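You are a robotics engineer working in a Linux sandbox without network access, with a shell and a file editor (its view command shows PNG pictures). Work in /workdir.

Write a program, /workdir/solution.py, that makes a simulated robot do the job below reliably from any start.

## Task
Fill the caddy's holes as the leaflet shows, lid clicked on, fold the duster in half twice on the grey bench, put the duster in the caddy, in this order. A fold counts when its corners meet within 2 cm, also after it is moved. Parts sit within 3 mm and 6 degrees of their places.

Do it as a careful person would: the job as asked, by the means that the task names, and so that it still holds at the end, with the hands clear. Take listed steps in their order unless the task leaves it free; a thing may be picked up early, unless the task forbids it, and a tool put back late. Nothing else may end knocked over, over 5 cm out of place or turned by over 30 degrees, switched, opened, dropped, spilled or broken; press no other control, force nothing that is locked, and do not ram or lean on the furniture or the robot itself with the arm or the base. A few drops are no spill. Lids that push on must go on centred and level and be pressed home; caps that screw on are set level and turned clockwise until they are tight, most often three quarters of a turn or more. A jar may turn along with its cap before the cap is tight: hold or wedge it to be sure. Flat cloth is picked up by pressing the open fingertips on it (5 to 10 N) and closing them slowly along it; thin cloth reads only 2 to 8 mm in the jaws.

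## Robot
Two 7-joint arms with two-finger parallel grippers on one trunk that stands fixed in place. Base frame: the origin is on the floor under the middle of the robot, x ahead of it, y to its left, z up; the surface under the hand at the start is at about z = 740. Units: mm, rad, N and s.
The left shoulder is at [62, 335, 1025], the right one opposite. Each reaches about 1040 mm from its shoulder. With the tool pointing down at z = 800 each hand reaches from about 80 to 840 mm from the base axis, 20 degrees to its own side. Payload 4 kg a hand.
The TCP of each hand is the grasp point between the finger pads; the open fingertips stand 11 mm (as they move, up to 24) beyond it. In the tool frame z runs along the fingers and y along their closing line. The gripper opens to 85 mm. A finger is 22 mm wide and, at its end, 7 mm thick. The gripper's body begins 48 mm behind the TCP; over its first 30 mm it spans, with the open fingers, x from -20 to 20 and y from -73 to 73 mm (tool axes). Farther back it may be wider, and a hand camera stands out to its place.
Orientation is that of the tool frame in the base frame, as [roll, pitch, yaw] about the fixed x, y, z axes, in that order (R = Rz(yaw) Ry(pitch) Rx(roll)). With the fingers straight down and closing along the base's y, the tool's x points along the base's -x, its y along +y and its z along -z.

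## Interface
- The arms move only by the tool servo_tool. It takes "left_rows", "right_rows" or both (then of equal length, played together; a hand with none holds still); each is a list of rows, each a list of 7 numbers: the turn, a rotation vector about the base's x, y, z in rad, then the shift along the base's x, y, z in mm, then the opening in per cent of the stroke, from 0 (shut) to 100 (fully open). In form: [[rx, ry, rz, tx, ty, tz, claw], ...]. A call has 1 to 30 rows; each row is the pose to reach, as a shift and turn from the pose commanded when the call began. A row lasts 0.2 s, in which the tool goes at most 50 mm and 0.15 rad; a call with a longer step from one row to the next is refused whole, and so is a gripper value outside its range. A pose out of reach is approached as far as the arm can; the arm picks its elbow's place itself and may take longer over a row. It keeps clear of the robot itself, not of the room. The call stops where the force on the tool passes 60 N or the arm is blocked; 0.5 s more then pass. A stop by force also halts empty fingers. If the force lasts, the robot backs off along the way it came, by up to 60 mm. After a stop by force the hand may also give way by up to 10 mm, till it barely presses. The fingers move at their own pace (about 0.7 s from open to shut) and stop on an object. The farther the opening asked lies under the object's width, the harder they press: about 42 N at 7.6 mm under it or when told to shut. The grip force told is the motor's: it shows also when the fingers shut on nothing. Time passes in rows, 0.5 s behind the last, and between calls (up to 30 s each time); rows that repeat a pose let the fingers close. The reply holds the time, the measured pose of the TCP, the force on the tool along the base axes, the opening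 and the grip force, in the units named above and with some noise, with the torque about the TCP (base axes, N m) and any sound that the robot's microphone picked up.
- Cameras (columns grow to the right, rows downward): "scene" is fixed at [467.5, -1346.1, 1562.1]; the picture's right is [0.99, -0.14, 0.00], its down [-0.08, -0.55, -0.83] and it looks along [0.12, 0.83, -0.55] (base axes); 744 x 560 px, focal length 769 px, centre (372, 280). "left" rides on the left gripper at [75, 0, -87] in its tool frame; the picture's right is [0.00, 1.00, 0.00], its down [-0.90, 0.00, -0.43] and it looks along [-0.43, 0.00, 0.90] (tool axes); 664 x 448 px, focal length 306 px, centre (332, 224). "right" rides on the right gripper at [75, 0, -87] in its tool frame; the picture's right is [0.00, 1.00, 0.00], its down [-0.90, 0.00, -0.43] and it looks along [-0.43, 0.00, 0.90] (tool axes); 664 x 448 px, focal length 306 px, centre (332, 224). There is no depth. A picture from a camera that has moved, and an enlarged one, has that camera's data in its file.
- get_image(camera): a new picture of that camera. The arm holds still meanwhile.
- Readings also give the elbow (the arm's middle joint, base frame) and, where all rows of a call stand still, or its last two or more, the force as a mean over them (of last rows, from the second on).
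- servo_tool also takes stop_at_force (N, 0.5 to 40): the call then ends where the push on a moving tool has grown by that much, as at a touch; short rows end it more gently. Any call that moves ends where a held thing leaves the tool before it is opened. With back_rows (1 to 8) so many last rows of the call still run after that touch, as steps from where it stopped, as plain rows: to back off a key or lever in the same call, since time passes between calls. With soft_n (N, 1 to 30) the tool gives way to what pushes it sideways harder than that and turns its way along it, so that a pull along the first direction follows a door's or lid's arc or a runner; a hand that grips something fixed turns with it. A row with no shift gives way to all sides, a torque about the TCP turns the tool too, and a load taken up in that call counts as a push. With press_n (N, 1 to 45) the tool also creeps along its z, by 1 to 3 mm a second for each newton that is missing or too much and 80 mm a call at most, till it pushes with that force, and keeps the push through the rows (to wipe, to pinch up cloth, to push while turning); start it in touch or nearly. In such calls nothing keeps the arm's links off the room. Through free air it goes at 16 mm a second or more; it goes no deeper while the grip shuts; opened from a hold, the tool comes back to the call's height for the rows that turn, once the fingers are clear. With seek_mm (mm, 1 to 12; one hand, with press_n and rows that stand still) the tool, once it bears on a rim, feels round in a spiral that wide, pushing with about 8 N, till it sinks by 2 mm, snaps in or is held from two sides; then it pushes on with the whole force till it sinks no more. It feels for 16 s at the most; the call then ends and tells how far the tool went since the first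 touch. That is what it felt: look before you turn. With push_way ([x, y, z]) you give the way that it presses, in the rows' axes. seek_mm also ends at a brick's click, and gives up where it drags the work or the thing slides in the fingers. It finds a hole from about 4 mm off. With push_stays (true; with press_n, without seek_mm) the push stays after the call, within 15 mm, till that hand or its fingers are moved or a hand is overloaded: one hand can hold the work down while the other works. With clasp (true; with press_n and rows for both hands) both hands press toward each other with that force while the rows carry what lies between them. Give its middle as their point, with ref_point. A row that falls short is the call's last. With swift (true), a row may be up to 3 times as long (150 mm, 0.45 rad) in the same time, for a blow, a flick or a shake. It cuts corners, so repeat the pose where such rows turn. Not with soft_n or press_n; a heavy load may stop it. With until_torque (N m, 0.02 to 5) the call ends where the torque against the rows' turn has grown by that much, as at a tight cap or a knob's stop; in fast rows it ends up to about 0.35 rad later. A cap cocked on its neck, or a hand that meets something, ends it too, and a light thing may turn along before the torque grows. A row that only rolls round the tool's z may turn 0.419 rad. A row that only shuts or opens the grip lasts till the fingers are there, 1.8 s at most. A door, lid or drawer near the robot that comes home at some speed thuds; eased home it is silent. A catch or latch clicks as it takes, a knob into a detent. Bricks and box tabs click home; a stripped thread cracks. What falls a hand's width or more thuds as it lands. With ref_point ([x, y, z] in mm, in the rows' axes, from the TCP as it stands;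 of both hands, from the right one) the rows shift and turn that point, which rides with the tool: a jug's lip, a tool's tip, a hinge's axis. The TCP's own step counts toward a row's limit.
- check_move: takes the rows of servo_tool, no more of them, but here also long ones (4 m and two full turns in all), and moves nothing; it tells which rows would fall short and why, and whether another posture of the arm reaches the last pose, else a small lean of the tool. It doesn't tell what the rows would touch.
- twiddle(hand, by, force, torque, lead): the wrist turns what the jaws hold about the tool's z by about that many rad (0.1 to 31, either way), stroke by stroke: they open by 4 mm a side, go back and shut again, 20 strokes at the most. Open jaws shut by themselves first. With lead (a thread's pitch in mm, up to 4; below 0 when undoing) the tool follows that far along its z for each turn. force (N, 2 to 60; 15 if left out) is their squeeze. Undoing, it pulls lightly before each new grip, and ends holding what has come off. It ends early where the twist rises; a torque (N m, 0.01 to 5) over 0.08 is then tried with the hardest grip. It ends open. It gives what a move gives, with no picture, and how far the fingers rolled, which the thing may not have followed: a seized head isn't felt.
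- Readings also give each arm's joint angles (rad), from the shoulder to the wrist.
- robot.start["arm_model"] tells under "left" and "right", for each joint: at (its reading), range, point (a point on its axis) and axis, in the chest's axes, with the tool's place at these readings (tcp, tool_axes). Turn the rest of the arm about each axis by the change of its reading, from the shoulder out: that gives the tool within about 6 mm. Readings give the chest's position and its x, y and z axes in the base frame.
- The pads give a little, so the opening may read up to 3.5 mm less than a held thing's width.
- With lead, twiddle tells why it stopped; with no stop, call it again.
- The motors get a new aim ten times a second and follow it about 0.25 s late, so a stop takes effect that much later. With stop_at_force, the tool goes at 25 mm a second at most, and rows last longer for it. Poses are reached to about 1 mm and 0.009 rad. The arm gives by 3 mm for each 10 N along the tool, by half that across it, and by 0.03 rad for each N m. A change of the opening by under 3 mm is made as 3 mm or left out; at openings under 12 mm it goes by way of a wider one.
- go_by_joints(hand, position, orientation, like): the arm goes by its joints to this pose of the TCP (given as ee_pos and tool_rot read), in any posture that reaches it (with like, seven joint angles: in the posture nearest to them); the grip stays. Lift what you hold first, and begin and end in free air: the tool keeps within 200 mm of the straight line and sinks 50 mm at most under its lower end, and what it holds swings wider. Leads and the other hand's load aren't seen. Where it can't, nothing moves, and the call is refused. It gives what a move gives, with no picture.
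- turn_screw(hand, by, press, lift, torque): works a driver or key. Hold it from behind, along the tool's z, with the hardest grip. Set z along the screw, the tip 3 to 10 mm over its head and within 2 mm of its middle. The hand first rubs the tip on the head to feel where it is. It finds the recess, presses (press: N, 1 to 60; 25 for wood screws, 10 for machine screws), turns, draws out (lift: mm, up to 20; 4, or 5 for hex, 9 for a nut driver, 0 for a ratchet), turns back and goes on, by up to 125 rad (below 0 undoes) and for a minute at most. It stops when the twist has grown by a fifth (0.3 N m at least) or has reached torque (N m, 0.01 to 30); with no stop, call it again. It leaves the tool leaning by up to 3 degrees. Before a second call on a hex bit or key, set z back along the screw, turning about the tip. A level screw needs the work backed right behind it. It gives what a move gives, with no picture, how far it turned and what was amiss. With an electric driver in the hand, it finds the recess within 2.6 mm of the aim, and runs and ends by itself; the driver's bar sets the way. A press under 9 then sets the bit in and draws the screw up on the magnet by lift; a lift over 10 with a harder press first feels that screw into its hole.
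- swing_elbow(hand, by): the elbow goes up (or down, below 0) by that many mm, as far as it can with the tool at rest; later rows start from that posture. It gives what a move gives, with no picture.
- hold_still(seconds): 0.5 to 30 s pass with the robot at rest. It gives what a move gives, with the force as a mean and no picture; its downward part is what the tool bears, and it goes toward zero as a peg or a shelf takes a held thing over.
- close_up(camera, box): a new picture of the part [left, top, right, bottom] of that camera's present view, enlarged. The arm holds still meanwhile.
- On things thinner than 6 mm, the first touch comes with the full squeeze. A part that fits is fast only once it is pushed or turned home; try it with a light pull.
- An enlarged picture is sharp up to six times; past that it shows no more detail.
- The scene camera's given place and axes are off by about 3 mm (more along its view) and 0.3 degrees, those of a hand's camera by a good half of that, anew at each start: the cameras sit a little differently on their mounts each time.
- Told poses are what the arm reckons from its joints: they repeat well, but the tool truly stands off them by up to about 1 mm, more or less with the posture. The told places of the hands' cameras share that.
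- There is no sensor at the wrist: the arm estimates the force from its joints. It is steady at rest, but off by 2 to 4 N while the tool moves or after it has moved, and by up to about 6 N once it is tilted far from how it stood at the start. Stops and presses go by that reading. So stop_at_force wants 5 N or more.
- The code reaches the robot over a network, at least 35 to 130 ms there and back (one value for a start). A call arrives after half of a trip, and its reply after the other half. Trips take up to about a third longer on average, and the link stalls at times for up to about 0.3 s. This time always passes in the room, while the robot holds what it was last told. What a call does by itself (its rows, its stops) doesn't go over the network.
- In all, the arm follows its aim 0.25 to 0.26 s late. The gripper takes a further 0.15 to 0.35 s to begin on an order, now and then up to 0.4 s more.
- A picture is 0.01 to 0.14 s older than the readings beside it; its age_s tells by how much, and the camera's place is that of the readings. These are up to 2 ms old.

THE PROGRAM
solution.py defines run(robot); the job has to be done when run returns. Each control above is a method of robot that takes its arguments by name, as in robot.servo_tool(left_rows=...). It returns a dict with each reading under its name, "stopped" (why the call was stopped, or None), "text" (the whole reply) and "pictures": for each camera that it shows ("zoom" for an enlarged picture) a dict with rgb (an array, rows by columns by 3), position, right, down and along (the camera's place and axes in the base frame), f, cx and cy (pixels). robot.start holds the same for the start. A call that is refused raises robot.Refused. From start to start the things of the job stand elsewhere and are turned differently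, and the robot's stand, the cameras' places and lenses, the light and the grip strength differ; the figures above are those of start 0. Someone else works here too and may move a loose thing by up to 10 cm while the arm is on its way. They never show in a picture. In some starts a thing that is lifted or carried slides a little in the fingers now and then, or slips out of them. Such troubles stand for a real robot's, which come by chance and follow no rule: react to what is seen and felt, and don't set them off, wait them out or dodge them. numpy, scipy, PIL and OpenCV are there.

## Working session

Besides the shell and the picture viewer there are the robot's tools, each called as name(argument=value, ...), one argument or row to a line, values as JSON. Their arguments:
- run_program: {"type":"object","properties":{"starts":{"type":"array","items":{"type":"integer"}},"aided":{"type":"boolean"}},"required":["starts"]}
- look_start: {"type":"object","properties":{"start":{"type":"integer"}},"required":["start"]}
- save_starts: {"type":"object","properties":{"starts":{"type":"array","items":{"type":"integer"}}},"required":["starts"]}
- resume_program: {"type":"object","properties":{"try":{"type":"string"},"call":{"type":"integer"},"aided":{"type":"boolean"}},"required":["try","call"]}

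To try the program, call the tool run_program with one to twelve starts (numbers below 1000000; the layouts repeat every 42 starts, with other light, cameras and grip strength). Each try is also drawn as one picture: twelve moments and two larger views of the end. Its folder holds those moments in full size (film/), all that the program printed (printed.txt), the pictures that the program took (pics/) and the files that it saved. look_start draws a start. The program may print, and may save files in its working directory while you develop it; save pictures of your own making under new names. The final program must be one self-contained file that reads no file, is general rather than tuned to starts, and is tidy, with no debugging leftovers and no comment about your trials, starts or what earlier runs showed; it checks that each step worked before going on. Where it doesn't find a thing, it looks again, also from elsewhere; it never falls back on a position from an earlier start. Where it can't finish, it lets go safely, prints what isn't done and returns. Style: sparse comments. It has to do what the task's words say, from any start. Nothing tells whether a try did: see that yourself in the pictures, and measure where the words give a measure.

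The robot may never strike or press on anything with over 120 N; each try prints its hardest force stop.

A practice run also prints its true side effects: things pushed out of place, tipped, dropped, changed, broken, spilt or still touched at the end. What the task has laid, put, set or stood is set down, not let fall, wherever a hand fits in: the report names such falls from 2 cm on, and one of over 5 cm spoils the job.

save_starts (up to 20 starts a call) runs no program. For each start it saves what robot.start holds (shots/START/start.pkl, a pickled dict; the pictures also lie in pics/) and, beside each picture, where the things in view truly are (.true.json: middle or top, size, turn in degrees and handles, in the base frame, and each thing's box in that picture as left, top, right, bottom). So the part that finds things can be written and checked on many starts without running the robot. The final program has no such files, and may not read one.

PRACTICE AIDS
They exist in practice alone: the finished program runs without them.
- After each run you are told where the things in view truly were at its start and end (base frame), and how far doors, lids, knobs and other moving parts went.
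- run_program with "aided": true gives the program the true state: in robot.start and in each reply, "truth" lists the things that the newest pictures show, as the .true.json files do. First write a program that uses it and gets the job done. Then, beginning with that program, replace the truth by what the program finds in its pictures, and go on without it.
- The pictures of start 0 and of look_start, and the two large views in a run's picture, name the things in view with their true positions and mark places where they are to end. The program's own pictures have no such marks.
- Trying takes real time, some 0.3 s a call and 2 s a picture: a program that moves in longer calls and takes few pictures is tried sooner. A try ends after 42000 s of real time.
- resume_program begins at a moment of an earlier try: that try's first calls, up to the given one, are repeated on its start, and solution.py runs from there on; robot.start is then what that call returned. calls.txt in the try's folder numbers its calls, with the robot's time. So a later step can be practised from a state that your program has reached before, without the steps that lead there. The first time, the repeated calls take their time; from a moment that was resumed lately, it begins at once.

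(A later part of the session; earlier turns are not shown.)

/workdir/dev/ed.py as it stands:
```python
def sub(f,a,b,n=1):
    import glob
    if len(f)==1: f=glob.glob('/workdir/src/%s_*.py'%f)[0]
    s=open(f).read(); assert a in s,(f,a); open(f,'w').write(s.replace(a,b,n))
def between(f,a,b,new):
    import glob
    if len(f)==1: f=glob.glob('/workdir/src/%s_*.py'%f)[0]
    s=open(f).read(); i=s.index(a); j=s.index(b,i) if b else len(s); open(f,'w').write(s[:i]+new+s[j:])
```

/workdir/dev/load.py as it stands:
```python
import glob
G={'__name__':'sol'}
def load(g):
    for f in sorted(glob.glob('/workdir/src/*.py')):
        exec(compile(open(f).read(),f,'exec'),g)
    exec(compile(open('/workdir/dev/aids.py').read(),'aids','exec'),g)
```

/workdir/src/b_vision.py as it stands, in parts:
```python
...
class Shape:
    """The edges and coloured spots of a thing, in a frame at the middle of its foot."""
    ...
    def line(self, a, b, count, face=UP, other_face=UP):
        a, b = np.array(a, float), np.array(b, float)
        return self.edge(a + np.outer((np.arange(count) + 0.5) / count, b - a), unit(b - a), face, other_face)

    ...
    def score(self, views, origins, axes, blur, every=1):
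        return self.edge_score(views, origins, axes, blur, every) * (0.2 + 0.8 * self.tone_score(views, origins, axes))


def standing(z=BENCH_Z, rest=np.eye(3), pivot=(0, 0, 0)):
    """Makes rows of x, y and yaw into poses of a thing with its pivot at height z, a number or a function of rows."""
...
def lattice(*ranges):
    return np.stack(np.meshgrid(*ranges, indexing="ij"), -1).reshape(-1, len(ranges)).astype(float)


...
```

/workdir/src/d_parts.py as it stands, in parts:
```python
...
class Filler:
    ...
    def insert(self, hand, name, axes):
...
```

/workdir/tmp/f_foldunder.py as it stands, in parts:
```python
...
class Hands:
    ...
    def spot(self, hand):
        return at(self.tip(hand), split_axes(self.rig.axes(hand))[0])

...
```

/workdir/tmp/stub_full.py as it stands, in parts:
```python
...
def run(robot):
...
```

View /workdir/tmp/a.png

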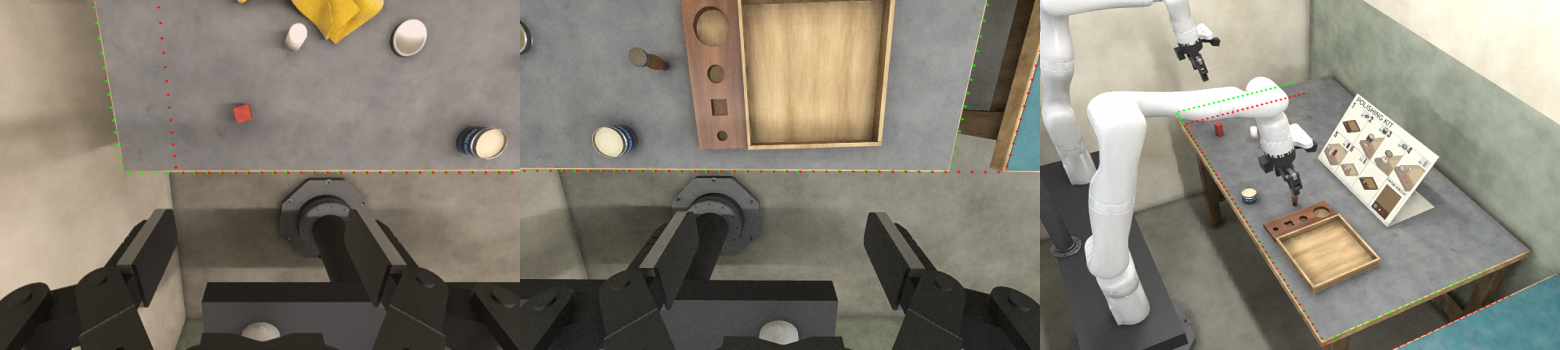

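```bash
cd /workdir && python3 - <<'E'
import sys; sys.path.insert(0,'dev')
from ed import *
between('tmp/b1.py',"    E=[Shape()","    return run[:3]",'''    S=[Shape().line((-x,k*(y-3),0),(x/2,k*(y-3),0),25).spot("bench",lattice(np.arange(20-x,0,40),[k*(y-20)],[0])) for k in (1,-1)]
    hv=views[:2]+views[3:]; ok=ok2=abs(ys-b[1])<15
    sc=np.sqrt(np.prod([q.score(hv,*standing()(rows),2.5) for q in S],0))
    s2=np.sqrt(S[0].score(hv,*standing()(rows),2.5)*S[1].score(views,*standing()(rows),2.5))
''')
E
python3 tmp/b1.py; cat src/d_parts.py
```

```text
88
[('010_36', 0.44, 0.13), ('070_36', 0.44, 0.13), ('013_15', 0.46, 0.1), ('010_15', 0.46, 0.1), ('071_15', 0.46, 0.1), ('012_15', 0.46, 0.1), ('012_2', 0.46, 0.1), ('037_2', 0.47, 0.1)]
[('010_36', 0.42, 0.13), ('070_36', 0.42, 0.13), ('012_2', 0.46, 0.13), ('037_2', 0.46, 0.13), ('070_2', 0.46, 0.13), ('013_15', 0.46, 0.1), ('010_15', 0.46, 0.1), ('071_15', 0.46, 0.1)]
PITCHES = (0.0, 0.2, -0.2, 0.4, -0.35, 0.6)
CAN_TOP = CADDY_FLOOR + 42
LID_SEAT = CADDY_FLOOR + 34.5
HOVER = 56.0


def grip_point(name, pose, axes):
    """Where the TCP is when it holds a part that rests in this pose."""
    width, height, depth = GRIPS[name]
    above_ground = width / 2 if is_lying(pose[1]) else height
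    depth = min(depth, (above_ground - 1.5 - 9 * abs(axes[2, 0])) / -axes[2, 2])
    return pose[0] + height * pose[1][:, 2] - (fingertip(width) - depth) * axes[:, 2]


def headroom(name, axes):
    """How far a hand rises from its grip to be clear of a part."""
    return (GRIPS[name][0] / 2 if is_lying(axes) else SIZES[name][1] - GRIPS[name][1]) + 42


def heading_of(axes):
    return bearing(across(axes[:, 1]))


def cheapest(options):
    return min(options, key=lambda option: option[0])


class Filler:
    """Puts the parts into the caddy. A hold is a part's pose in the tool frame."""

    def __init__(self, place):
        self.place, self.rig = place, place.rig
        self.hand = self.part = self.hold = self.source = self.lost_at = None
        self.fell = self.upside_down = False
        self.empty = []

    def seat(self, name):
        if name == "lid":
            return at(self.place.parts["can"][0], LID_SEAT), turn(self.place.caddy[2] * UP)
        return at(out_of(self.place.caddy, HOLES[name]), CADDY_FLOOR), turn(self.place.caddy[2] * UP)

    def stance(self, hand, name, pose, pitch, turns=None, seated=False):
        """The cost and the tool axes of the best way to hold a part in this pose, headed by one of turns from its yaw."""
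        place = self.place
        outward, yaw = bearing(pose[0] - SHOULDER[hand]), row_of(name, *pose)[2]
        balls = hand_balls(GRIPS[name][0] + (10 if seated else 22))
        parked = placed(hand_balls(STROKE), *PARK[OTHER[hand]])
        options = [(math.inf, None)]
        for swing in turns or np.arange(0, 6.28, math.pi / (2 if name == "bar" else 12)):
            axes = tool_axes(yaw + swing, pitch)
            pos = grip_point(name, pose, axes)
            effort = max(strain(hand, pos, axes), strain(hand, at(pos, 890), axes))
            if effort >= 1:
                continue
            swept = np.concatenate([placed(balls, pos + z * UP, axes) for z in (0, 25, 60)])
            room = place.clearance(swept, (name, "can") if pose[0][2] > BLOCK_TOP + 12 else (name,), parked)
            if room > 1.5:
                cost = 1.5 * effort ** 2 + 0.15 * abs(wrap(yaw + swing - outward)) + max(0, 12 - room) / 5
                options.append((cost + max(0, 10 - place.heap_distance(swept)) / 6 + 0.3 * seated * abs(math.sin(swing)), axes))
        return cheapest(options)

    def carry_plan(self, hand, name, source, goal, seated=False, turns=None, pitches=PITCHES, tip_by=0.0):
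        """The cheapest (cost, hand, axes to pick with, axes to put down with) between two poses."""
        best = (math.inf, hand, None, None)
        for pitch in pitches:
            if 3 * abs(pitch) < best[0]:
                cost, pick = self.stance(hand, name, source, pitch, turns)
                if cost < math.inf:
                    more, put = self.stance(hand, name, goal, pitch + tip_by, None if tip_by else turns, seated)
                    best = cheapest([best, (cost + more + 3 * abs(pitch), hand, pick, put)])
        return best

    def free_spots(self, name):
        """Free places on the bench that both hands get at, the best first."""
        place = self.place
        spots = lattice(np.arange(320, 700, 20), np.arange(-260, 460, 20), [BENCH_Z])
        room = place.room_on_bench(spots) + 25
        for other, (origin, _) in place.parts.items():
            if other != name:
                room = np.minimum(room, np.linalg.norm(spots[:, :2] - origin[:2], axis=1) - SIZES[other][0])
        if len(place.heap):
            room = np.minimum(room, np.linalg.norm(spots[:, None, :2] - place.heap, axis=2).min(1))
        far = np.max([np.linalg.norm(spots[:, :2] - SHOULDER[hand][:2], axis=1) for hand in HANDS], 0)
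        cost = np.maximum(far - 600, 0) / 60 + np.maximum(130 - room, 0) / 30 + np.abs(spots[:, 1]) / 400
        return spots[room > 65][np.argsort(cost[room > 65])]

    def ways_onward(self, name):
        """Plans that take a standing part to its seat, or to where the other hand gets it."""
        source, seat = self.place.parts[name], self.seat(name)
        plans = [(*self.carry_plan(hand, name, source, seat, True), None) for hand in HANDS]
        if cheapest(plans)[0] > 4:
            for spot, hand in itertools.product(self.free_spots(name)[:12:6], HANDS):
                last = "left" if seat[0][1] > 0 else "right"
                goal = spot, turn(bearing(spot - SHOULDER[last]) * UP)
                cost, *first = self.carry_plan(hand, name, source, goal)
                if cost < math.inf and norm(spot - source[0]) > 40:
                    plans.append((cost + 2 + self.carry_plan(last, name, goal, seat, True)[0], *first, goal))
        return plans

    def ways_up(self, name):
        """Plans that stand a lying part up, or lay it where that can be done."""
        source, plans = self.place.parts[name], []
        for spot, hand in itertools.product(self.free_spots(name)[:24:8], HANDS):
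            outward = bearing(spot - SHOULDER[hand])
            upright = spot, turn(outward * UP)
            laid = pose_of(resting(name, self.place.ground, True), at(spot, outward + math.pi))
            for swing, pitches, tip_by in ((math.pi, (0.9, 1.05), -math.pi / 2), (0.0, (-0.55, -0.7), math.pi / 2)):
                plans.append((*self.carry_plan(hand, name, source, upright, False, [swing], pitches, tip_by), upright))
                cost, *rest = self.carry_plan(hand, name, source, laid, False, [swing])
                plans.append((cost + 8, *rest, laid))
        return plans

    def sight(self, hand, name):
        """Looks closely at a resting part and takes its exact place."""
        place = self.place
        origin, axes = place.parts[name]
        lying, known = is_lying(axes), row_of(name, origin, axes)
        view = self.rig.peer(hand, origin + SIZES[name][1] * 0.6 * axes[:, 2], 55).without([], place.heap)
        poses = resting(name, place.ground, True) if lying else standing(origin[2])
        spin = 0.04 if lying else 0.07 * (name == "bar")
        rows = lattice(np.arange(-15, 16, 2.5), np.arange(-15, 16, 2.5), np.arange(-12, 13, 3) * spin if spin else [0])
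        row, score = search(SHAPES[name], [view], poses, known + rows, (1, 1, spin), 1.5, 0.4, 2)
        note("sight", name, row, score, row - known)
        if score > 0.27:
            place.parts[name] = pose_of(poses, row)
        return score > 0.27

    def settle(self, hand, pos, axes):
        """Takes out what is left between the hand and a pose."""
        rig = self.rig
        if norm(rig.pos(hand) - pos) > 0.35 or Rotation.from_matrix(rig.axes(hand) @ axes.T).magnitude() > 0.006:
            rig.move(hand, pos, axes, speed=40)

    def pick(self, hand, name, axes):
        place, rig = self.place, self.rig
        width, planned = GRIPS[name][0], place.parts[name]
        above = grip_point(name, planned, axes) + headroom(name, planned[1]) * UP
        place.travel(hand, above, axes, claw=min(width + 22, STROKE))
        if not self.sight(hand, name):
            raise Failed(f"the {name} is not where it was")
        pose = place.parts[name]
        axes = pose[1] @ planned[1].T @ axes
        pos = grip_point(name, pose, axes)
        rig.move(hand, at(pos, above[2] - 15), axes)
        rig.move(hand, pos, axes, speed=60, stop_at_force=12)
        if rig.pos(hand)[2] > pos[2] + 4:
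            raise Failed(f"the fingers met something at the {name}")
        self.settle(hand, pos, axes)
        rig.jaws({hand: width - 10}, 4)
        note("grip", name, rig.width(hand), rig.state[hand + "_finger_force"], rig.pos(hand) - pos)
        self.check_grip(name)
        del place.parts[name]
        self.source = pose, axes
        self.hold = rig.axes(hand).T @ (pose[0] - rig.pos(hand)) * [1, 0, 1], axes.T @ pose[1]
        rig.shift(hand, 22 * UP, speed=80)

    def holds(self, name):
        return abs(self.rig.width(self.hand) - GRIPS[name][0] + 1) < 3.5 and self.rig.claw[self.hand] < GRIPS[name][0] - 5

    def check_grip(self, name):
        if not self.holds(name):
            raise Failed(f"the {name} is not in the jaws")

    def held_pose(self, hand):
        return self.rig.pos(hand) + self.rig.axes(hand) @ self.hold[0], self.rig.axes(hand) @ self.hold[1]

    def carry(self, hand, name, origin, axes):
        """Brings the held part to a place, and sees how far it has slid along the fingers."""
        rig, shape = self.rig, SHAPES[name]
        self.check_grip(name)
        self.place.travel(hand, origin - axes @ self.hold[0], axes, load=part_balls(name, *self.hold))
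        self.check_grip(name)
        origin, own = self.held_pose(hand)
        view = rig.peer(hand, origin + SIZES[name][1] * 0.6 * own[:, 2], 50)
        slides = np.arange(-20, 24, 0.25)
        judge = shape.score if name == "brush" else shape.edge_score
        scores = judge([view], origin + np.outer(slides, axes[:, 2]), np.tile(own, (len(slides), 1, 1)), 0.7)
        slid = slides[np.argmax(scores - 0.003 * np.abs(slides))]
        note("slide", name, slid, scores.max(), true_hold(self.rig, hand, name, origin, own))
        if abs(slid) > 2:
            self.hold = self.hold[0] + [0, 0, slid], self.hold[1]

    def sight_caddy(self, hand, name, held):
        """Takes the caddy's exact place from a close view of its holes."""
        place = self.place
        view = self.rig.peer(hand, at(self.seat(name)[0], BLOCK_TOP), 95).without([held] + place.hulls())
        shape = block_shape(PARTS[PARTS.index(name):])
        hole = at(HOLES[name], 0)
        poses = standing(lambda rows: BENCH_Z + rows[:, 3], pivot=hole)
        start = np.array([*out_of(place.caddy, hole)[:2], place.caddy[2], 0])
        rows = start + lattice(np.arange(-12, 13, 3), np.arange(-12, 13, 3), (-0.04, 0, 0.04), [0])
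        row, score = search(shape, [view], poses, rows, (1, 1, 0.01, 1), 2, 0.5, 2)
        note("block", name, (row - start) * [1, 1, 57.3, 1], score, shape.edge_score([view], *poses(row[None]), 0.5))
        if score < 0.2 or shape.edge_score([view], *poses(row[None]), 0.5)[0] < 0.48 or abs(row[3]) > 5:
            raise Failed("the caddy is not where it was")
        place.set_caddy(at(pose_of(poses, row)[0], row[2]))

    def sight_can(self, hand, held):
        origin, axes = self.seat("can")
        view = self.rig.peer(hand, at(origin, CAN_TOP), 55).without([held])
        rim = Shape([(25, 0), (25, 1)]).ring(25, 0, 60, 1).spot("cream", [(8, 0, -4), (0, 12, -4), (0, -12, -4)])
        rows = at(origin, 0) + lattice(np.arange(-12, 13, 2), np.arange(-12, 13, 2), [0])
        row, score = search(rim, [view], standing(CAN_TOP), rows, (1, 1, 0), 1.2, 0.4, 1)
        note("rim", row[:2] - origin[:2], score)
        if score < 0.3:
            raise Failed("the open can is not where it was")
        self.place.parts["can"] = at(row, origin[2]), axes

    def hover_offset(self, name, axes):
        """From its target to where a held part leaves the camera a free view of it."""
        radius, height = SIZES[name]
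        ahead, eye = at(way(heading_of(axes)), 0), axes @ (CAMERA_AT - self.hold[0])
        hidden = max(radius + (radius - eye @ ahead) * (HOVER + z) / (eye[2] - z) for z in (0, height))
        return HOVER * UP - (hidden + radius + 8) * ahead

    def insert(self, hand, name, axes):
        place, rig = self.place, self.rig
        planned = place.caddy[2]
        mouth = CAN_TOP if name == "lid" else BLOCK_TOP
        self.carry(hand, name, at(self.seat(name)[0], mouth) + self.hover_offset(name, axes), axes)
        held = part_hull(name, *self.held_pose(hand), 3)
        if name == "lid":
            self.sight_can(hand, held)
        else:
            self.sight_caddy(hand, name, held)
        axes, seat = turn((place.caddy[2] - planned) * UP) @ axes, self.seat(name)
        home = seat[0] - axes @ self.hold[0]
        entry = home + (mouth - seat[0][2]) * UP
        rig.follow({hand: [(at(home, rig.pos(hand)[2]), axes), (entry + 4 * UP, axes)]}, speed=90)
        self.check_grip(name)
        self.settle(hand, entry + 4 * UP, axes)
        rig.sounds = ""
        rig.move(hand, entry - 6 * UP, axes, speed=15)
        on_rim = rig.pos(hand)[2] > entry[2] - 2.7
        note("entry", name, rig.pos(hand) - entry, rig.force(hand))
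        self.check_grip(name)
        if on_rim:
            rig.shift(hand, 3 * UP)
            self.feel_round(hand)
        elif name != "lid":
            rig.shift(hand, (home[2] - rig.pos(hand)[2]) * UP, speed=20)
        note("home", name, rig.pos(hand) - home, rig.force(hand))
        if rig.pos(hand)[2] > home[2] + 8:
            raise Failed(f"the {name} did not go into its hole")
        self.let_go(hand, name, seat)
        if name == "lid":
            self.press_lid(hand, axes)

    def feel_round(self, hand):
        self.rig.jaws({hand: self.rig.claw[hand]}, 2, press_n=8, seek_mm=4, push_way=[0, 0, -1])

    def press_lid(self, hand, axes):
        """Presses the middle of the lid with the fingertips, harder and harder till it clicks."""
        rig = self.rig
        clear = rig.pos(hand)
        corner = [-7 * np.sign(round(axes[2, 0], 1)), 0, fingertip(12)]
        touch = self.place.parts["lid"][0] + 12.5 * UP - axes @ corner
        rig.jaws({hand: 12}, 2)
        rig.move(hand, touch + 8 * UP, axes, speed=70)
        rig.move(hand, touch + 2 * UP, axes, speed=12)
        for force in (8, 15, 22, 30, 38, 45):
            if force == 15 and rig.pos(hand)[2] > touch[2] + 3.5:
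                self.feel_round(hand)
            if force <= 15 or "snap" not in rig.sounds:
                rig.jaws({hand: 12}, 2, press_n=force, push_way=[0, 0, -1])
                note("press", force, rig.pos(hand) - touch, rig.force(hand), rig.sounds)
        rig.shift(hand, 15 * UP, speed=40)
        rig.move(hand, clear, axes, claw=70)
        if "snap" not in rig.sounds:
            self.upside_down = self.fell
            raise Failed("the lid did not click on")

    def let_go(self, hand, name, pose):
        self.rig.jaws({hand: GRIPS[name][0] + 10}, 3)
        self.place.parts[name] = pose
        self.rig.shift(hand, headroom(name, pose[1]) * UP, speed=90)

    def set_down(self, hand, name, pose, axes):
        self.carry(hand, name, pose[0] + 24 * UP, axes)
        self.rig.move(hand, pose[0] - axes @ self.hold[0] - 0.5 * UP, axes, speed=25)
        self.let_go(hand, name, (pose[0], axes @ self.hold[1]))

    def turn_over(self, giver, name, spot):
        """Passes the held part to the other hand, which takes it by its other end and stands it on the spot."""
        place, rig, taker = self.place, self.rig, OTHER[giver]
        width, height, depth = GRIPS[name]
        pitch = math.asin(self.source[1][2, 0]) + math.pi / 2
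        self.carry(giver, name, at((min(spot[0], 520), 0), 930), tool_axes(-SIDE[giver] * math.pi / 2, pitch))
        axes = leaning(0.0, [0, SIDE[giver] * math.pi / 2])
        foot = fingertip(width) - depth + height
        pos = self.held_pose(giver)[0] - (foot - SIZES[name][1]) * axes[:, 2]
        place.travel(taker, pos - 90 * axes[:, 2], axes, claw=width + 20)
        rig.move(taker, pos, axes, speed=60)
        rig.jaws({taker: width - 10}, 4)
        if abs(rig.width(taker) - width) > 4:
            rig.jaws({taker: STROKE})
            rig.shift(taker, -90 * axes[:, 2])
            raise Failed(f"the {name} could not be passed from hand to hand")
        rig.jaws({giver: width + 20}, 3)
        rig.shift(giver, -90 * rig.axes(giver)[:, 2])
        self.hand, self.hold = taker, (foot * UP, tool_axes(0.0).T)
        self.source, self.upside_down = ((spot, np.eye(3)), tool_axes(0.0)), False
        place.park(giver)
        self.set_down(taker, name, *self.source)

    def ways_aside(self, name):
        """Plans that stand a part on a free spot."""
        goals = [(spot, np.eye(3)) for spot in self.free_spots(None)[:12:6]]
        return [(*self.carry_plan(hand, name, self.place.parts[name], goal), goal) for goal in goals for hand in HANDS]

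    def advance(self, name):
        """Carries a part one stage on its way, or a neighbour out of the way; tells whether the part is in its place."""
        parts = self.place.parts
        plans = [(*plan, name) for plan in (self.ways_up if is_lying(parts[name][1]) else self.ways_onward)(name)]
        for other in PARTS[PARTS.index(name) + 1:]:
            blocked = all(plan[0] == math.inf for plan in plans)
            if blocked and other in parts and not is_lying(parts[other][1]) and norm(parts[other][0] - parts[name][0]) < 110:
                plans += [(*plan, other) for plan in self.ways_aside(other)]
        cost, hand, pick, put, goal, name = cheapest(plans + [(math.inf, None, None, None, None, name)])
        note("plan", name, np.array([p[0] for p in plans]), hand, goal is None)
        if cost == math.inf:
            raise Failed(f"no hand can take the {name} to its place")
        self.hand, self.part = hand, name
        self.place.park(OTHER[hand])
        self.pick(hand, name, pick)
        if self.upside_down:
            self.turn_over(hand, name, self.free_spots(name)[0])
        elif goal is not None:
            self.set_down(hand, name, goal, put)
        else:
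            self.insert(hand, name, put)
            return True
        return False

    def recover(self, name):
        """Frees the hand after a trouble, and forgets where the part is unless it is in sight."""
        place, rig, hand = self.place, self.rig, self.hand
        if name not in place.parts:
            self.lost_at = rig.pos(hand)
        rig.shift(hand, max(0.0, 850 - rig.pos(hand)[2]) * UP, speed=60)
        if self.holds(name) and name not in place.parts:
            with contextlib.suppress(Failed):
                self.set_down(hand, name, *self.source)
        self.fell |= name not in place.parts
        if name in place.parts and not self.sight(hand, name):
            self.forget(name)
        place.seek_caddy()

    def forget(self, name):
        spot = row_of(name, *self.place.parts.pop(name))[:2]
        self.empty.append(spot)
        self.lost_at = spot if self.lost_at is None else self.lost_at

    def fit(self, name):
        self.lost_at, self.empty, self.fell, self.upside_down = None, [], False, False
        for _ in range(10):
            self.hand = None
            if name not in self.place.parts:
                self.place.seek_part(name, self.lost_at, self.empty)
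            try:
                if self.advance(name):
                    return
            except Failed as trouble:
                print(f"{trouble}; trying again")
                note("TROUBLE", trouble)
                if self.hand is None:
                    self.forget(name)
                else:
                    self.recover(self.part)
        raise Failed(f"the {name} could not be put in its place")
```

```bash
cd /workdir && wc -l src/*.py dev/*.py && cat solution.py
```

```text
   305 src/a_motion.py
   374 src/b_vision.py
   369 src/c_world.py
   370 src/d_parts.py
    72 src/e_outline.py
   214 src/f_cloth.py
   246 src/g_brink.py
   298 src/h_duster.py
   102 dev/aids.py
     8 dev/ed.py
    75 dev/env.py
    21 dev/folds.py
     6 dev/load.py
    46 dev/mock.py
    15 dev/mont.py
    21 dev/rel.py
    24 dev/t_close.py
    21 dev/t_wide.py
  2587 total
import os; os.environ['OPENBLAS_NUM_THREADS']='1'
import sys; sys.path.insert(0,'/workdir/dev')
import load; load.load(globals())
def run(robot):
    place=restore(robot) if robot.start['clock']>1 else None
    if place is None:
        place=Workplace(Rig(robot)); place.extra=None
        place.find_parts(place.survey())
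        f=Filler(place)
        for n in PARTS:
            try: f.fit(n)
            except Failed as e: note('FAILED',e)
        for h in HANDS: place.park(h)
        checkpoint(place,'filled')
    d=Duster(place); d.__dict__.update(place.extra or {})
    d.once=robot.start['clock']>1
    try: d.put_away()
    except Enough: pass
```

```bash
cd /workdir && cat src/a_motion.py
```

```text
import collections
import contextlib
import copy
import itertools
import math

import cv2
import numpy as np
from scipy import ndimage, optimize
from scipy.spatial.transform import Rotation

HANDS = ("left", "right")
OTHER = {"left": "right", "right": "left"}
SIDE = {"left": 1.0, "right": -1.0}
SHOULDER = {"left": np.array([60.0, 330.0, 1025.0]), "right": np.array([60.0, -330.0, 1025.0])}
UPPER_ARM, FOREARM, WRIST_TO_TCP = 421.0, 314.5, 309.5
WRIST_REACH = 712.0
MAST_ROOM = 95.0
STROKE = 85.0
CAMERA_AT = np.array([75.0, 0.0, -87.3])
CAMERA_AXES = np.array([[0.0, 1.0, 0.0], [-0.9022, 0.0, -0.4313], [-0.4313, 0.0, 0.9022]]).T
BENCH_Z = 740.0
UP = np.array([0.0, 0.0, 1.0])


class Failed(Exception):
    """A step that did not work."""


def unit(v):
    v = np.asarray(v, float)
    return v / max(norm(v), 1e-9)


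def norm(v):
    return math.hypot(*v)


def wrap(a, period=2 * math.pi):
    return (a + period / 2) % period - period / 2


def at(xy, z):
    return np.array([xy[0], xy[1], z], float)


def way(angle):
    return np.array([math.cos(angle), math.sin(angle)])


def bearing(v):
    return math.atan2(v[1], v[0])


def across(v):
    return np.array([-v[1], v[0]])


def turn(vector):
    return Rotation.from_rotvec(vector).as_matrix()


def tool_axes(heading, pitch=0.0):
    """Fingers down with the camera towards heading; pitch swings the fingertips that way."""
    c, s, cp, sp = math.cos(heading), math.sin(heading), math.cos(pitch), math.sin(pitch)
    return np.array([[c * cp, s, c * sp], [s * cp, -c, s * sp], [sp, 0.0, -cp]])


def leaning(heading, lean):
    """Like tool_axes, with the fingertips swung along the level vector lean by its length."""
    return turn([lean[1], -lean[0], 0.0]) @ tool_axes(heading)


def split_axes(axes):
    """The heading and the lean of a tool orientation."""
    z = axes[:, 2]
    lean = unit(z[:2]) * math.atan2(norm(z[:2]), -z[2])
    return math.atan2(axes[1, 0] + axes[0, 1], axes[0, 0] - axes[1, 1]), lean


def wrist_of(hand, pos, axes):
    return np.asarray(pos) - WRIST_TO_TCP * axes[:, 2] - SHOULDER[hand]


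def wrist_roll(hand, pos, axes, joints=None):
    """How far the camera is turned from pointing away from the shoulder."""
    spin, bend, roll = (plain_posture(hand, pos, axes) if joints is None else joints)[4:]
    rough = -SIDE[hand] * (roll + spin * max(math.cos(bend), 0))
    return rough + wrap(split_axes(axes)[0] - bearing(wrist_of(hand, pos, axes)) - rough)


def hinge(index, angle):
    """The turn of one joint: even joints roll about the link, odd ones bend it."""
    c, s = math.cos(angle), math.sin(angle)
    return np.array([[c, 0, s], [0, 1, 0], [-s, 0, c]] if index % 2 else [[c, -s, 0], [s, c, 0], [0, 0, 1]])


def senses(hand):
    return np.array([-SIDE[hand], 1, SIDE[hand], 1, SIDE[hand], 1, SIDE[hand]])


def chain(hand, joints):
    """The places and axes of an arm's joints, and the pose of its tool."""
    frame, point, points, axes = np.eye(3), SHOULDER[hand], [], []
    for index, (sense, length) in enumerate(zip(senses(hand), (0, 0, UPPER_ARM, 0, FOREARM, 0, WRIST_TO_TCP))):
        points.append(point)
        axes.append(sense * frame[:, 2 - index % 2])
        frame = frame @ hinge(index, sense * joints[index])
        point = point + length * frame[:, 2]
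    return np.array(points), np.array(axes), point, frame * [-1, -1, 1]


def rehearse(hand, joints, poses):
    """The postures that an arm takes on its way through these closely spaced poses."""
    postures = []
    for pos, axes in poses:
        for _ in range(2):
            points, hinges, tcp, tool = chain(hand, joints)
            jacobian = np.r_[np.cross(hinges, tcp - points).T / 1000, hinges.T]
            error = np.r_[(pos - tcp) / 1000, np.cross(tool.T, axes.T).sum(0) / 2]
            joints = joints + jacobian.T @ np.linalg.solve(jacobian @ jacobian.T + 1e-4 * np.eye(6), error)
        postures.append(joints)
    return postures


def ball_joint(frame):
    """The roll, bend and roll that make up a turn."""
    return bearing(frame[:, 2]), math.acos(max(-1, min(1, frame[2, 2]))), math.atan2(frame[2, 1], -frame[2, 0])


def plain_posture(hand, pos, axes, swivel=0.0):
    """The joint angles for a pose with the elbow straight up, or swung outward by swivel."""
    wrist = wrist_of(hand, pos, axes)
    span, rise = norm(wrist), math.atan2(wrist[2], norm(wrist[:2]))
    lift, dip = (math.acos(max(-1, min(1, (a * a + span * span - b * b) / (2 * a * span))))
                 for a, b in ((UPPER_ARM, FOREARM), (FOREARM, UPPER_ARM)))
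    shoulder = bearing(wrist), math.pi / 2 - rise - lift, 0
    upper = hinge(0, shoulder[0]) @ hinge(1, shoulder[1])
    if swivel:
        upper = turn(-SIDE[hand] * swivel * unit(wrist)) @ upper
        shoulder = ball_joint(upper)
    return senses(hand) * [*shoulder, lift + dip, *ball_joint((upper @ hinge(1, lift + dip)).T @ axes * [-1, -1, 1])]


def backhand_posture(hand, pos, axes, swivel):
    """Like plain_posture, with the wrist bent the other way."""
    return wrap(plain_posture(hand, pos, axes, swivel) * [1, 1, 1, 1, 1, -1, 1] + [0, 0, 0, 0, math.pi, 0, math.pi])


def joint_strain(joints):
    """Zero for an easy posture, one or more near the end of a joint's range or with a joint stretched straight."""
    swing, shoulder, twist, elbow, spin, bend, roll = joints
    return max(0.0, 1 + max((0.51 - elbow) / 0.53, (elbow - 2.46) / 0.14, (0.2 - bend) / 0.25, (bend - 1.96) / 0.2,
                            (abs(roll) - 2.6) / 0.7, (max(abs(spin), abs(twist), abs(swing) + 0.6) - 2.5) / 0.8))


def strain(hand, pos, axes):
    wrist, joints = wrist_of(hand, pos, axes), plain_posture(hand, pos, axes)
    return max(joint_strain(joints), 1 + (norm(wrist) - WRIST_REACH) / 70, 1 + (170 - norm(wrist[:2])) / 60,
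               1 + (0.06 - joints[1]) / 0.15, 1 + (MAST_ROOM - norm((wrist + SHOULDER[hand])[:2])) / 60)


def fingertip(width):
    """How far the fingertips stand beyond the TCP at this opening."""
    return math.sqrt(57.15 ** 2 - (width / 2 - 4.9) ** 2) - 32.4


def eased(count):
    t = np.arange(1, count + 1) / count
    return 0.5 * t + 0.25 * (1 - np.cos(math.pi * t))


class Rig:
    """The robot's arms and cameras, in absolute poses and millimetres of opening."""

    def __init__(self, robot):
        self.robot = robot
        self.state = dict(robot.start)
        self.claw = {hand: STROKE for hand in HANDS}
        self.mount = {hand: np.zeros(3) for hand in HANDS}
        self.cast = {}
        self.lens = {}
        self.sounds = ""

    def call(self, name, **arguments):
        reply = getattr(self.robot, name)(**arguments)
        self.state.update(reply)
        self.sounds += str(reply.get("heard", ""))
        return reply

    def pos(self, hand):
        return np.array(self.state[hand + "_ee_pos"], float)

    def axes(self, hand):
        return Rotation.from_euler("xyz", self.state[hand + "_tool_rot"]).as_matrix()

    def width(self, hand):
        return self.state[hand + "_width"]

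    def force(self, hand):
        return np.array(self.state[hand + "_ft_force"], float)

    def joints(self, hand):
        return np.array(self.state[hand + "_joint angles"], float)

    def roll(self, hand):
        return wrist_roll(hand, self.pos(hand), self.axes(hand), self.joints(hand))

    def play(self, tracks, **options):
        """Runs lists of (position, axes, opening), one for each hand, at five a second."""
        count = len(next(iter(tracks.values())))
        origin = {hand: (self.pos(hand), self.axes(hand)) for hand in tracks}
        for first in range(0, count, 30):
            rows = {}
            for hand, track in tracks.items():
                pos, axes = origin[hand]
                part = track[first:first + 30]
                rows[hand + "_rows"] = [
                    [*map(float, Rotation.from_matrix(r @ axes.T).as_rotvec()), *map(float, p - pos),
                     float(np.clip(100 * w / STROKE, 0, 100))] for p, r, w in part]
                origin[hand] = part[-1][:2]
                self.claw[hand] = part[-1][2]
            reply = self.call("servo_tool", **rows, **options)
            if reply["stopped"]:
                break
        return reply

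    def leg(self, hand, start, goal, roll):
        """The straight way between two poses that keeps the wrist in range, and its length in rows."""
        heading, lean = split_axes(start[1])
        goal_heading, goal_lean = split_axes(goal[1])
        swing = wrap(bearing(wrist_of(hand, *goal)) - bearing(wrist_of(hand, *start)))
        rough = wrist_roll(hand, *goal) - roll + swing
        spin = wrap(goal_heading - heading)
        if abs(spin) > 0.15:
            spin = rough + wrap(spin - rough)

        def pose(t):
            return start[0] + t * (goal[0] - start[0]), leaning(heading + t * spin, lean + t * (goal_lean - lean))
        return pose, norm(goal[0] - start[0]), abs(spin) + norm(goal_lean - lean)

    def legs(self, hand, goals):
        start, roll = (self.pos(hand), self.axes(hand)), self.roll(hand)
        for pos, axes in goals:
            goal = start[0] if pos is None else np.asarray(pos, float), start[1] if axes is None else axes
            yield self.leg(hand, start, goal, roll)
            start, roll = goal, wrist_roll(hand, *goal) if axes is not None else roll

    def poses_along(self, hand, goals):
        return [pose(t) for pose, length, angle in self.legs(hand, goals)
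                for t in np.linspace(0, 1, 2 + int(length / 20 + angle / 0.2))]

    def follow(self, routes, claws=None, speed=185.0, **options):
        """Takes the hands together through their lists of (position, axes); None keeps what a hand has."""
        tracks = {hand: [] for hand in routes}
        claws = {**self.claw, **{hand: w for hand, w in (claws or {}).items() if w is not None}}
        for legs in zip(*(self.legs(hand, goals) for hand, goals in routes.items())):
            count = max(math.ceil(max(length / (0.2 * speed), angle / 0.112, 1)) for _, length, angle in legs)
            for hand, (pose, _, _) in zip(routes, legs):
                tracks[hand] += [(*pose(t), claws[hand]) for t in eased(count)]
        return self.play(tracks, **options)

    def move(self, hand, pos=None, axes=None, claw=None, **options):
        return self.follow({hand: [(pos, axes)]}, {hand: claw}, **options)

    def shift(self, hand, by, **options):
        return self.move(hand, self.pos(hand) + by, **options)

    def jaws(self, openings, rows=1, **options):
        """Takes the jaws of each hand to an opening, evenly over so many rows."""
        tracks = {hand: [(self.pos(hand), self.axes(hand), w)
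                         for w in np.linspace(self.claw[hand], goal, rows + 1)[1:]]
                  for hand, goal in openings.items()}
        return self.play({hand: track + track[-1:] * 2 for hand, track in tracks.items()}, **options)

    def look(self, camera, box=None):
        if box is None:
            picture = self.call("get_image", camera=camera)["pictures"][camera]
        else:
            picture = self.call("close_up", camera=camera, box=[int(b) for b in box])["pictures"]["zoom"]
        return self.view_of(camera, picture)

    def peer(self, hand, point, radius):
        """An enlarged picture from a hand of what lies round a point."""
        local = CAMERA_AXES.T @ (self.axes(hand).T @ (point - self.pos(hand)) - CAMERA_AT)
        lens = self.lens[hand]
        half = np.minimum(lens.size / lens.size[1] * max(radius * lens.f / local[2], 40), lens.size / 2)
        middle = np.clip(lens.f * local[:2] / local[2] + lens.centre, half, lens.size - half)
        return self.look(hand, [*(middle - half), *(middle + half)])

    def unwind(self, hand, pos, axes, posture=None):
        """Goes to a pose by the joints, into a posture or else with the elbow up."""
        posture = plain_posture(hand, pos, axes) if posture is None else posture
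        self.call("go_by_joints", hand=hand, position=[float(p) for p in pos], like=posture.tolist(),
                  orientation=[float(a) for a in Rotation.from_matrix(axes).as_euler("xyz")])

    def is_at(self, hand, pos, axes, within=6.0):
        return norm(self.pos(hand) - pos) < within and Rotation.from_matrix(self.axes(hand) @ axes.T).magnitude() < 0.05

    def view_of(self, camera, picture):
        view = View(picture, self.cast.get(camera))
        if camera in HANDS:
            view.ride(self.pos(camera), self.axes(camera), self.width(camera), self.mount[camera])
            self.lens.setdefault(camera, view)
        return view
```

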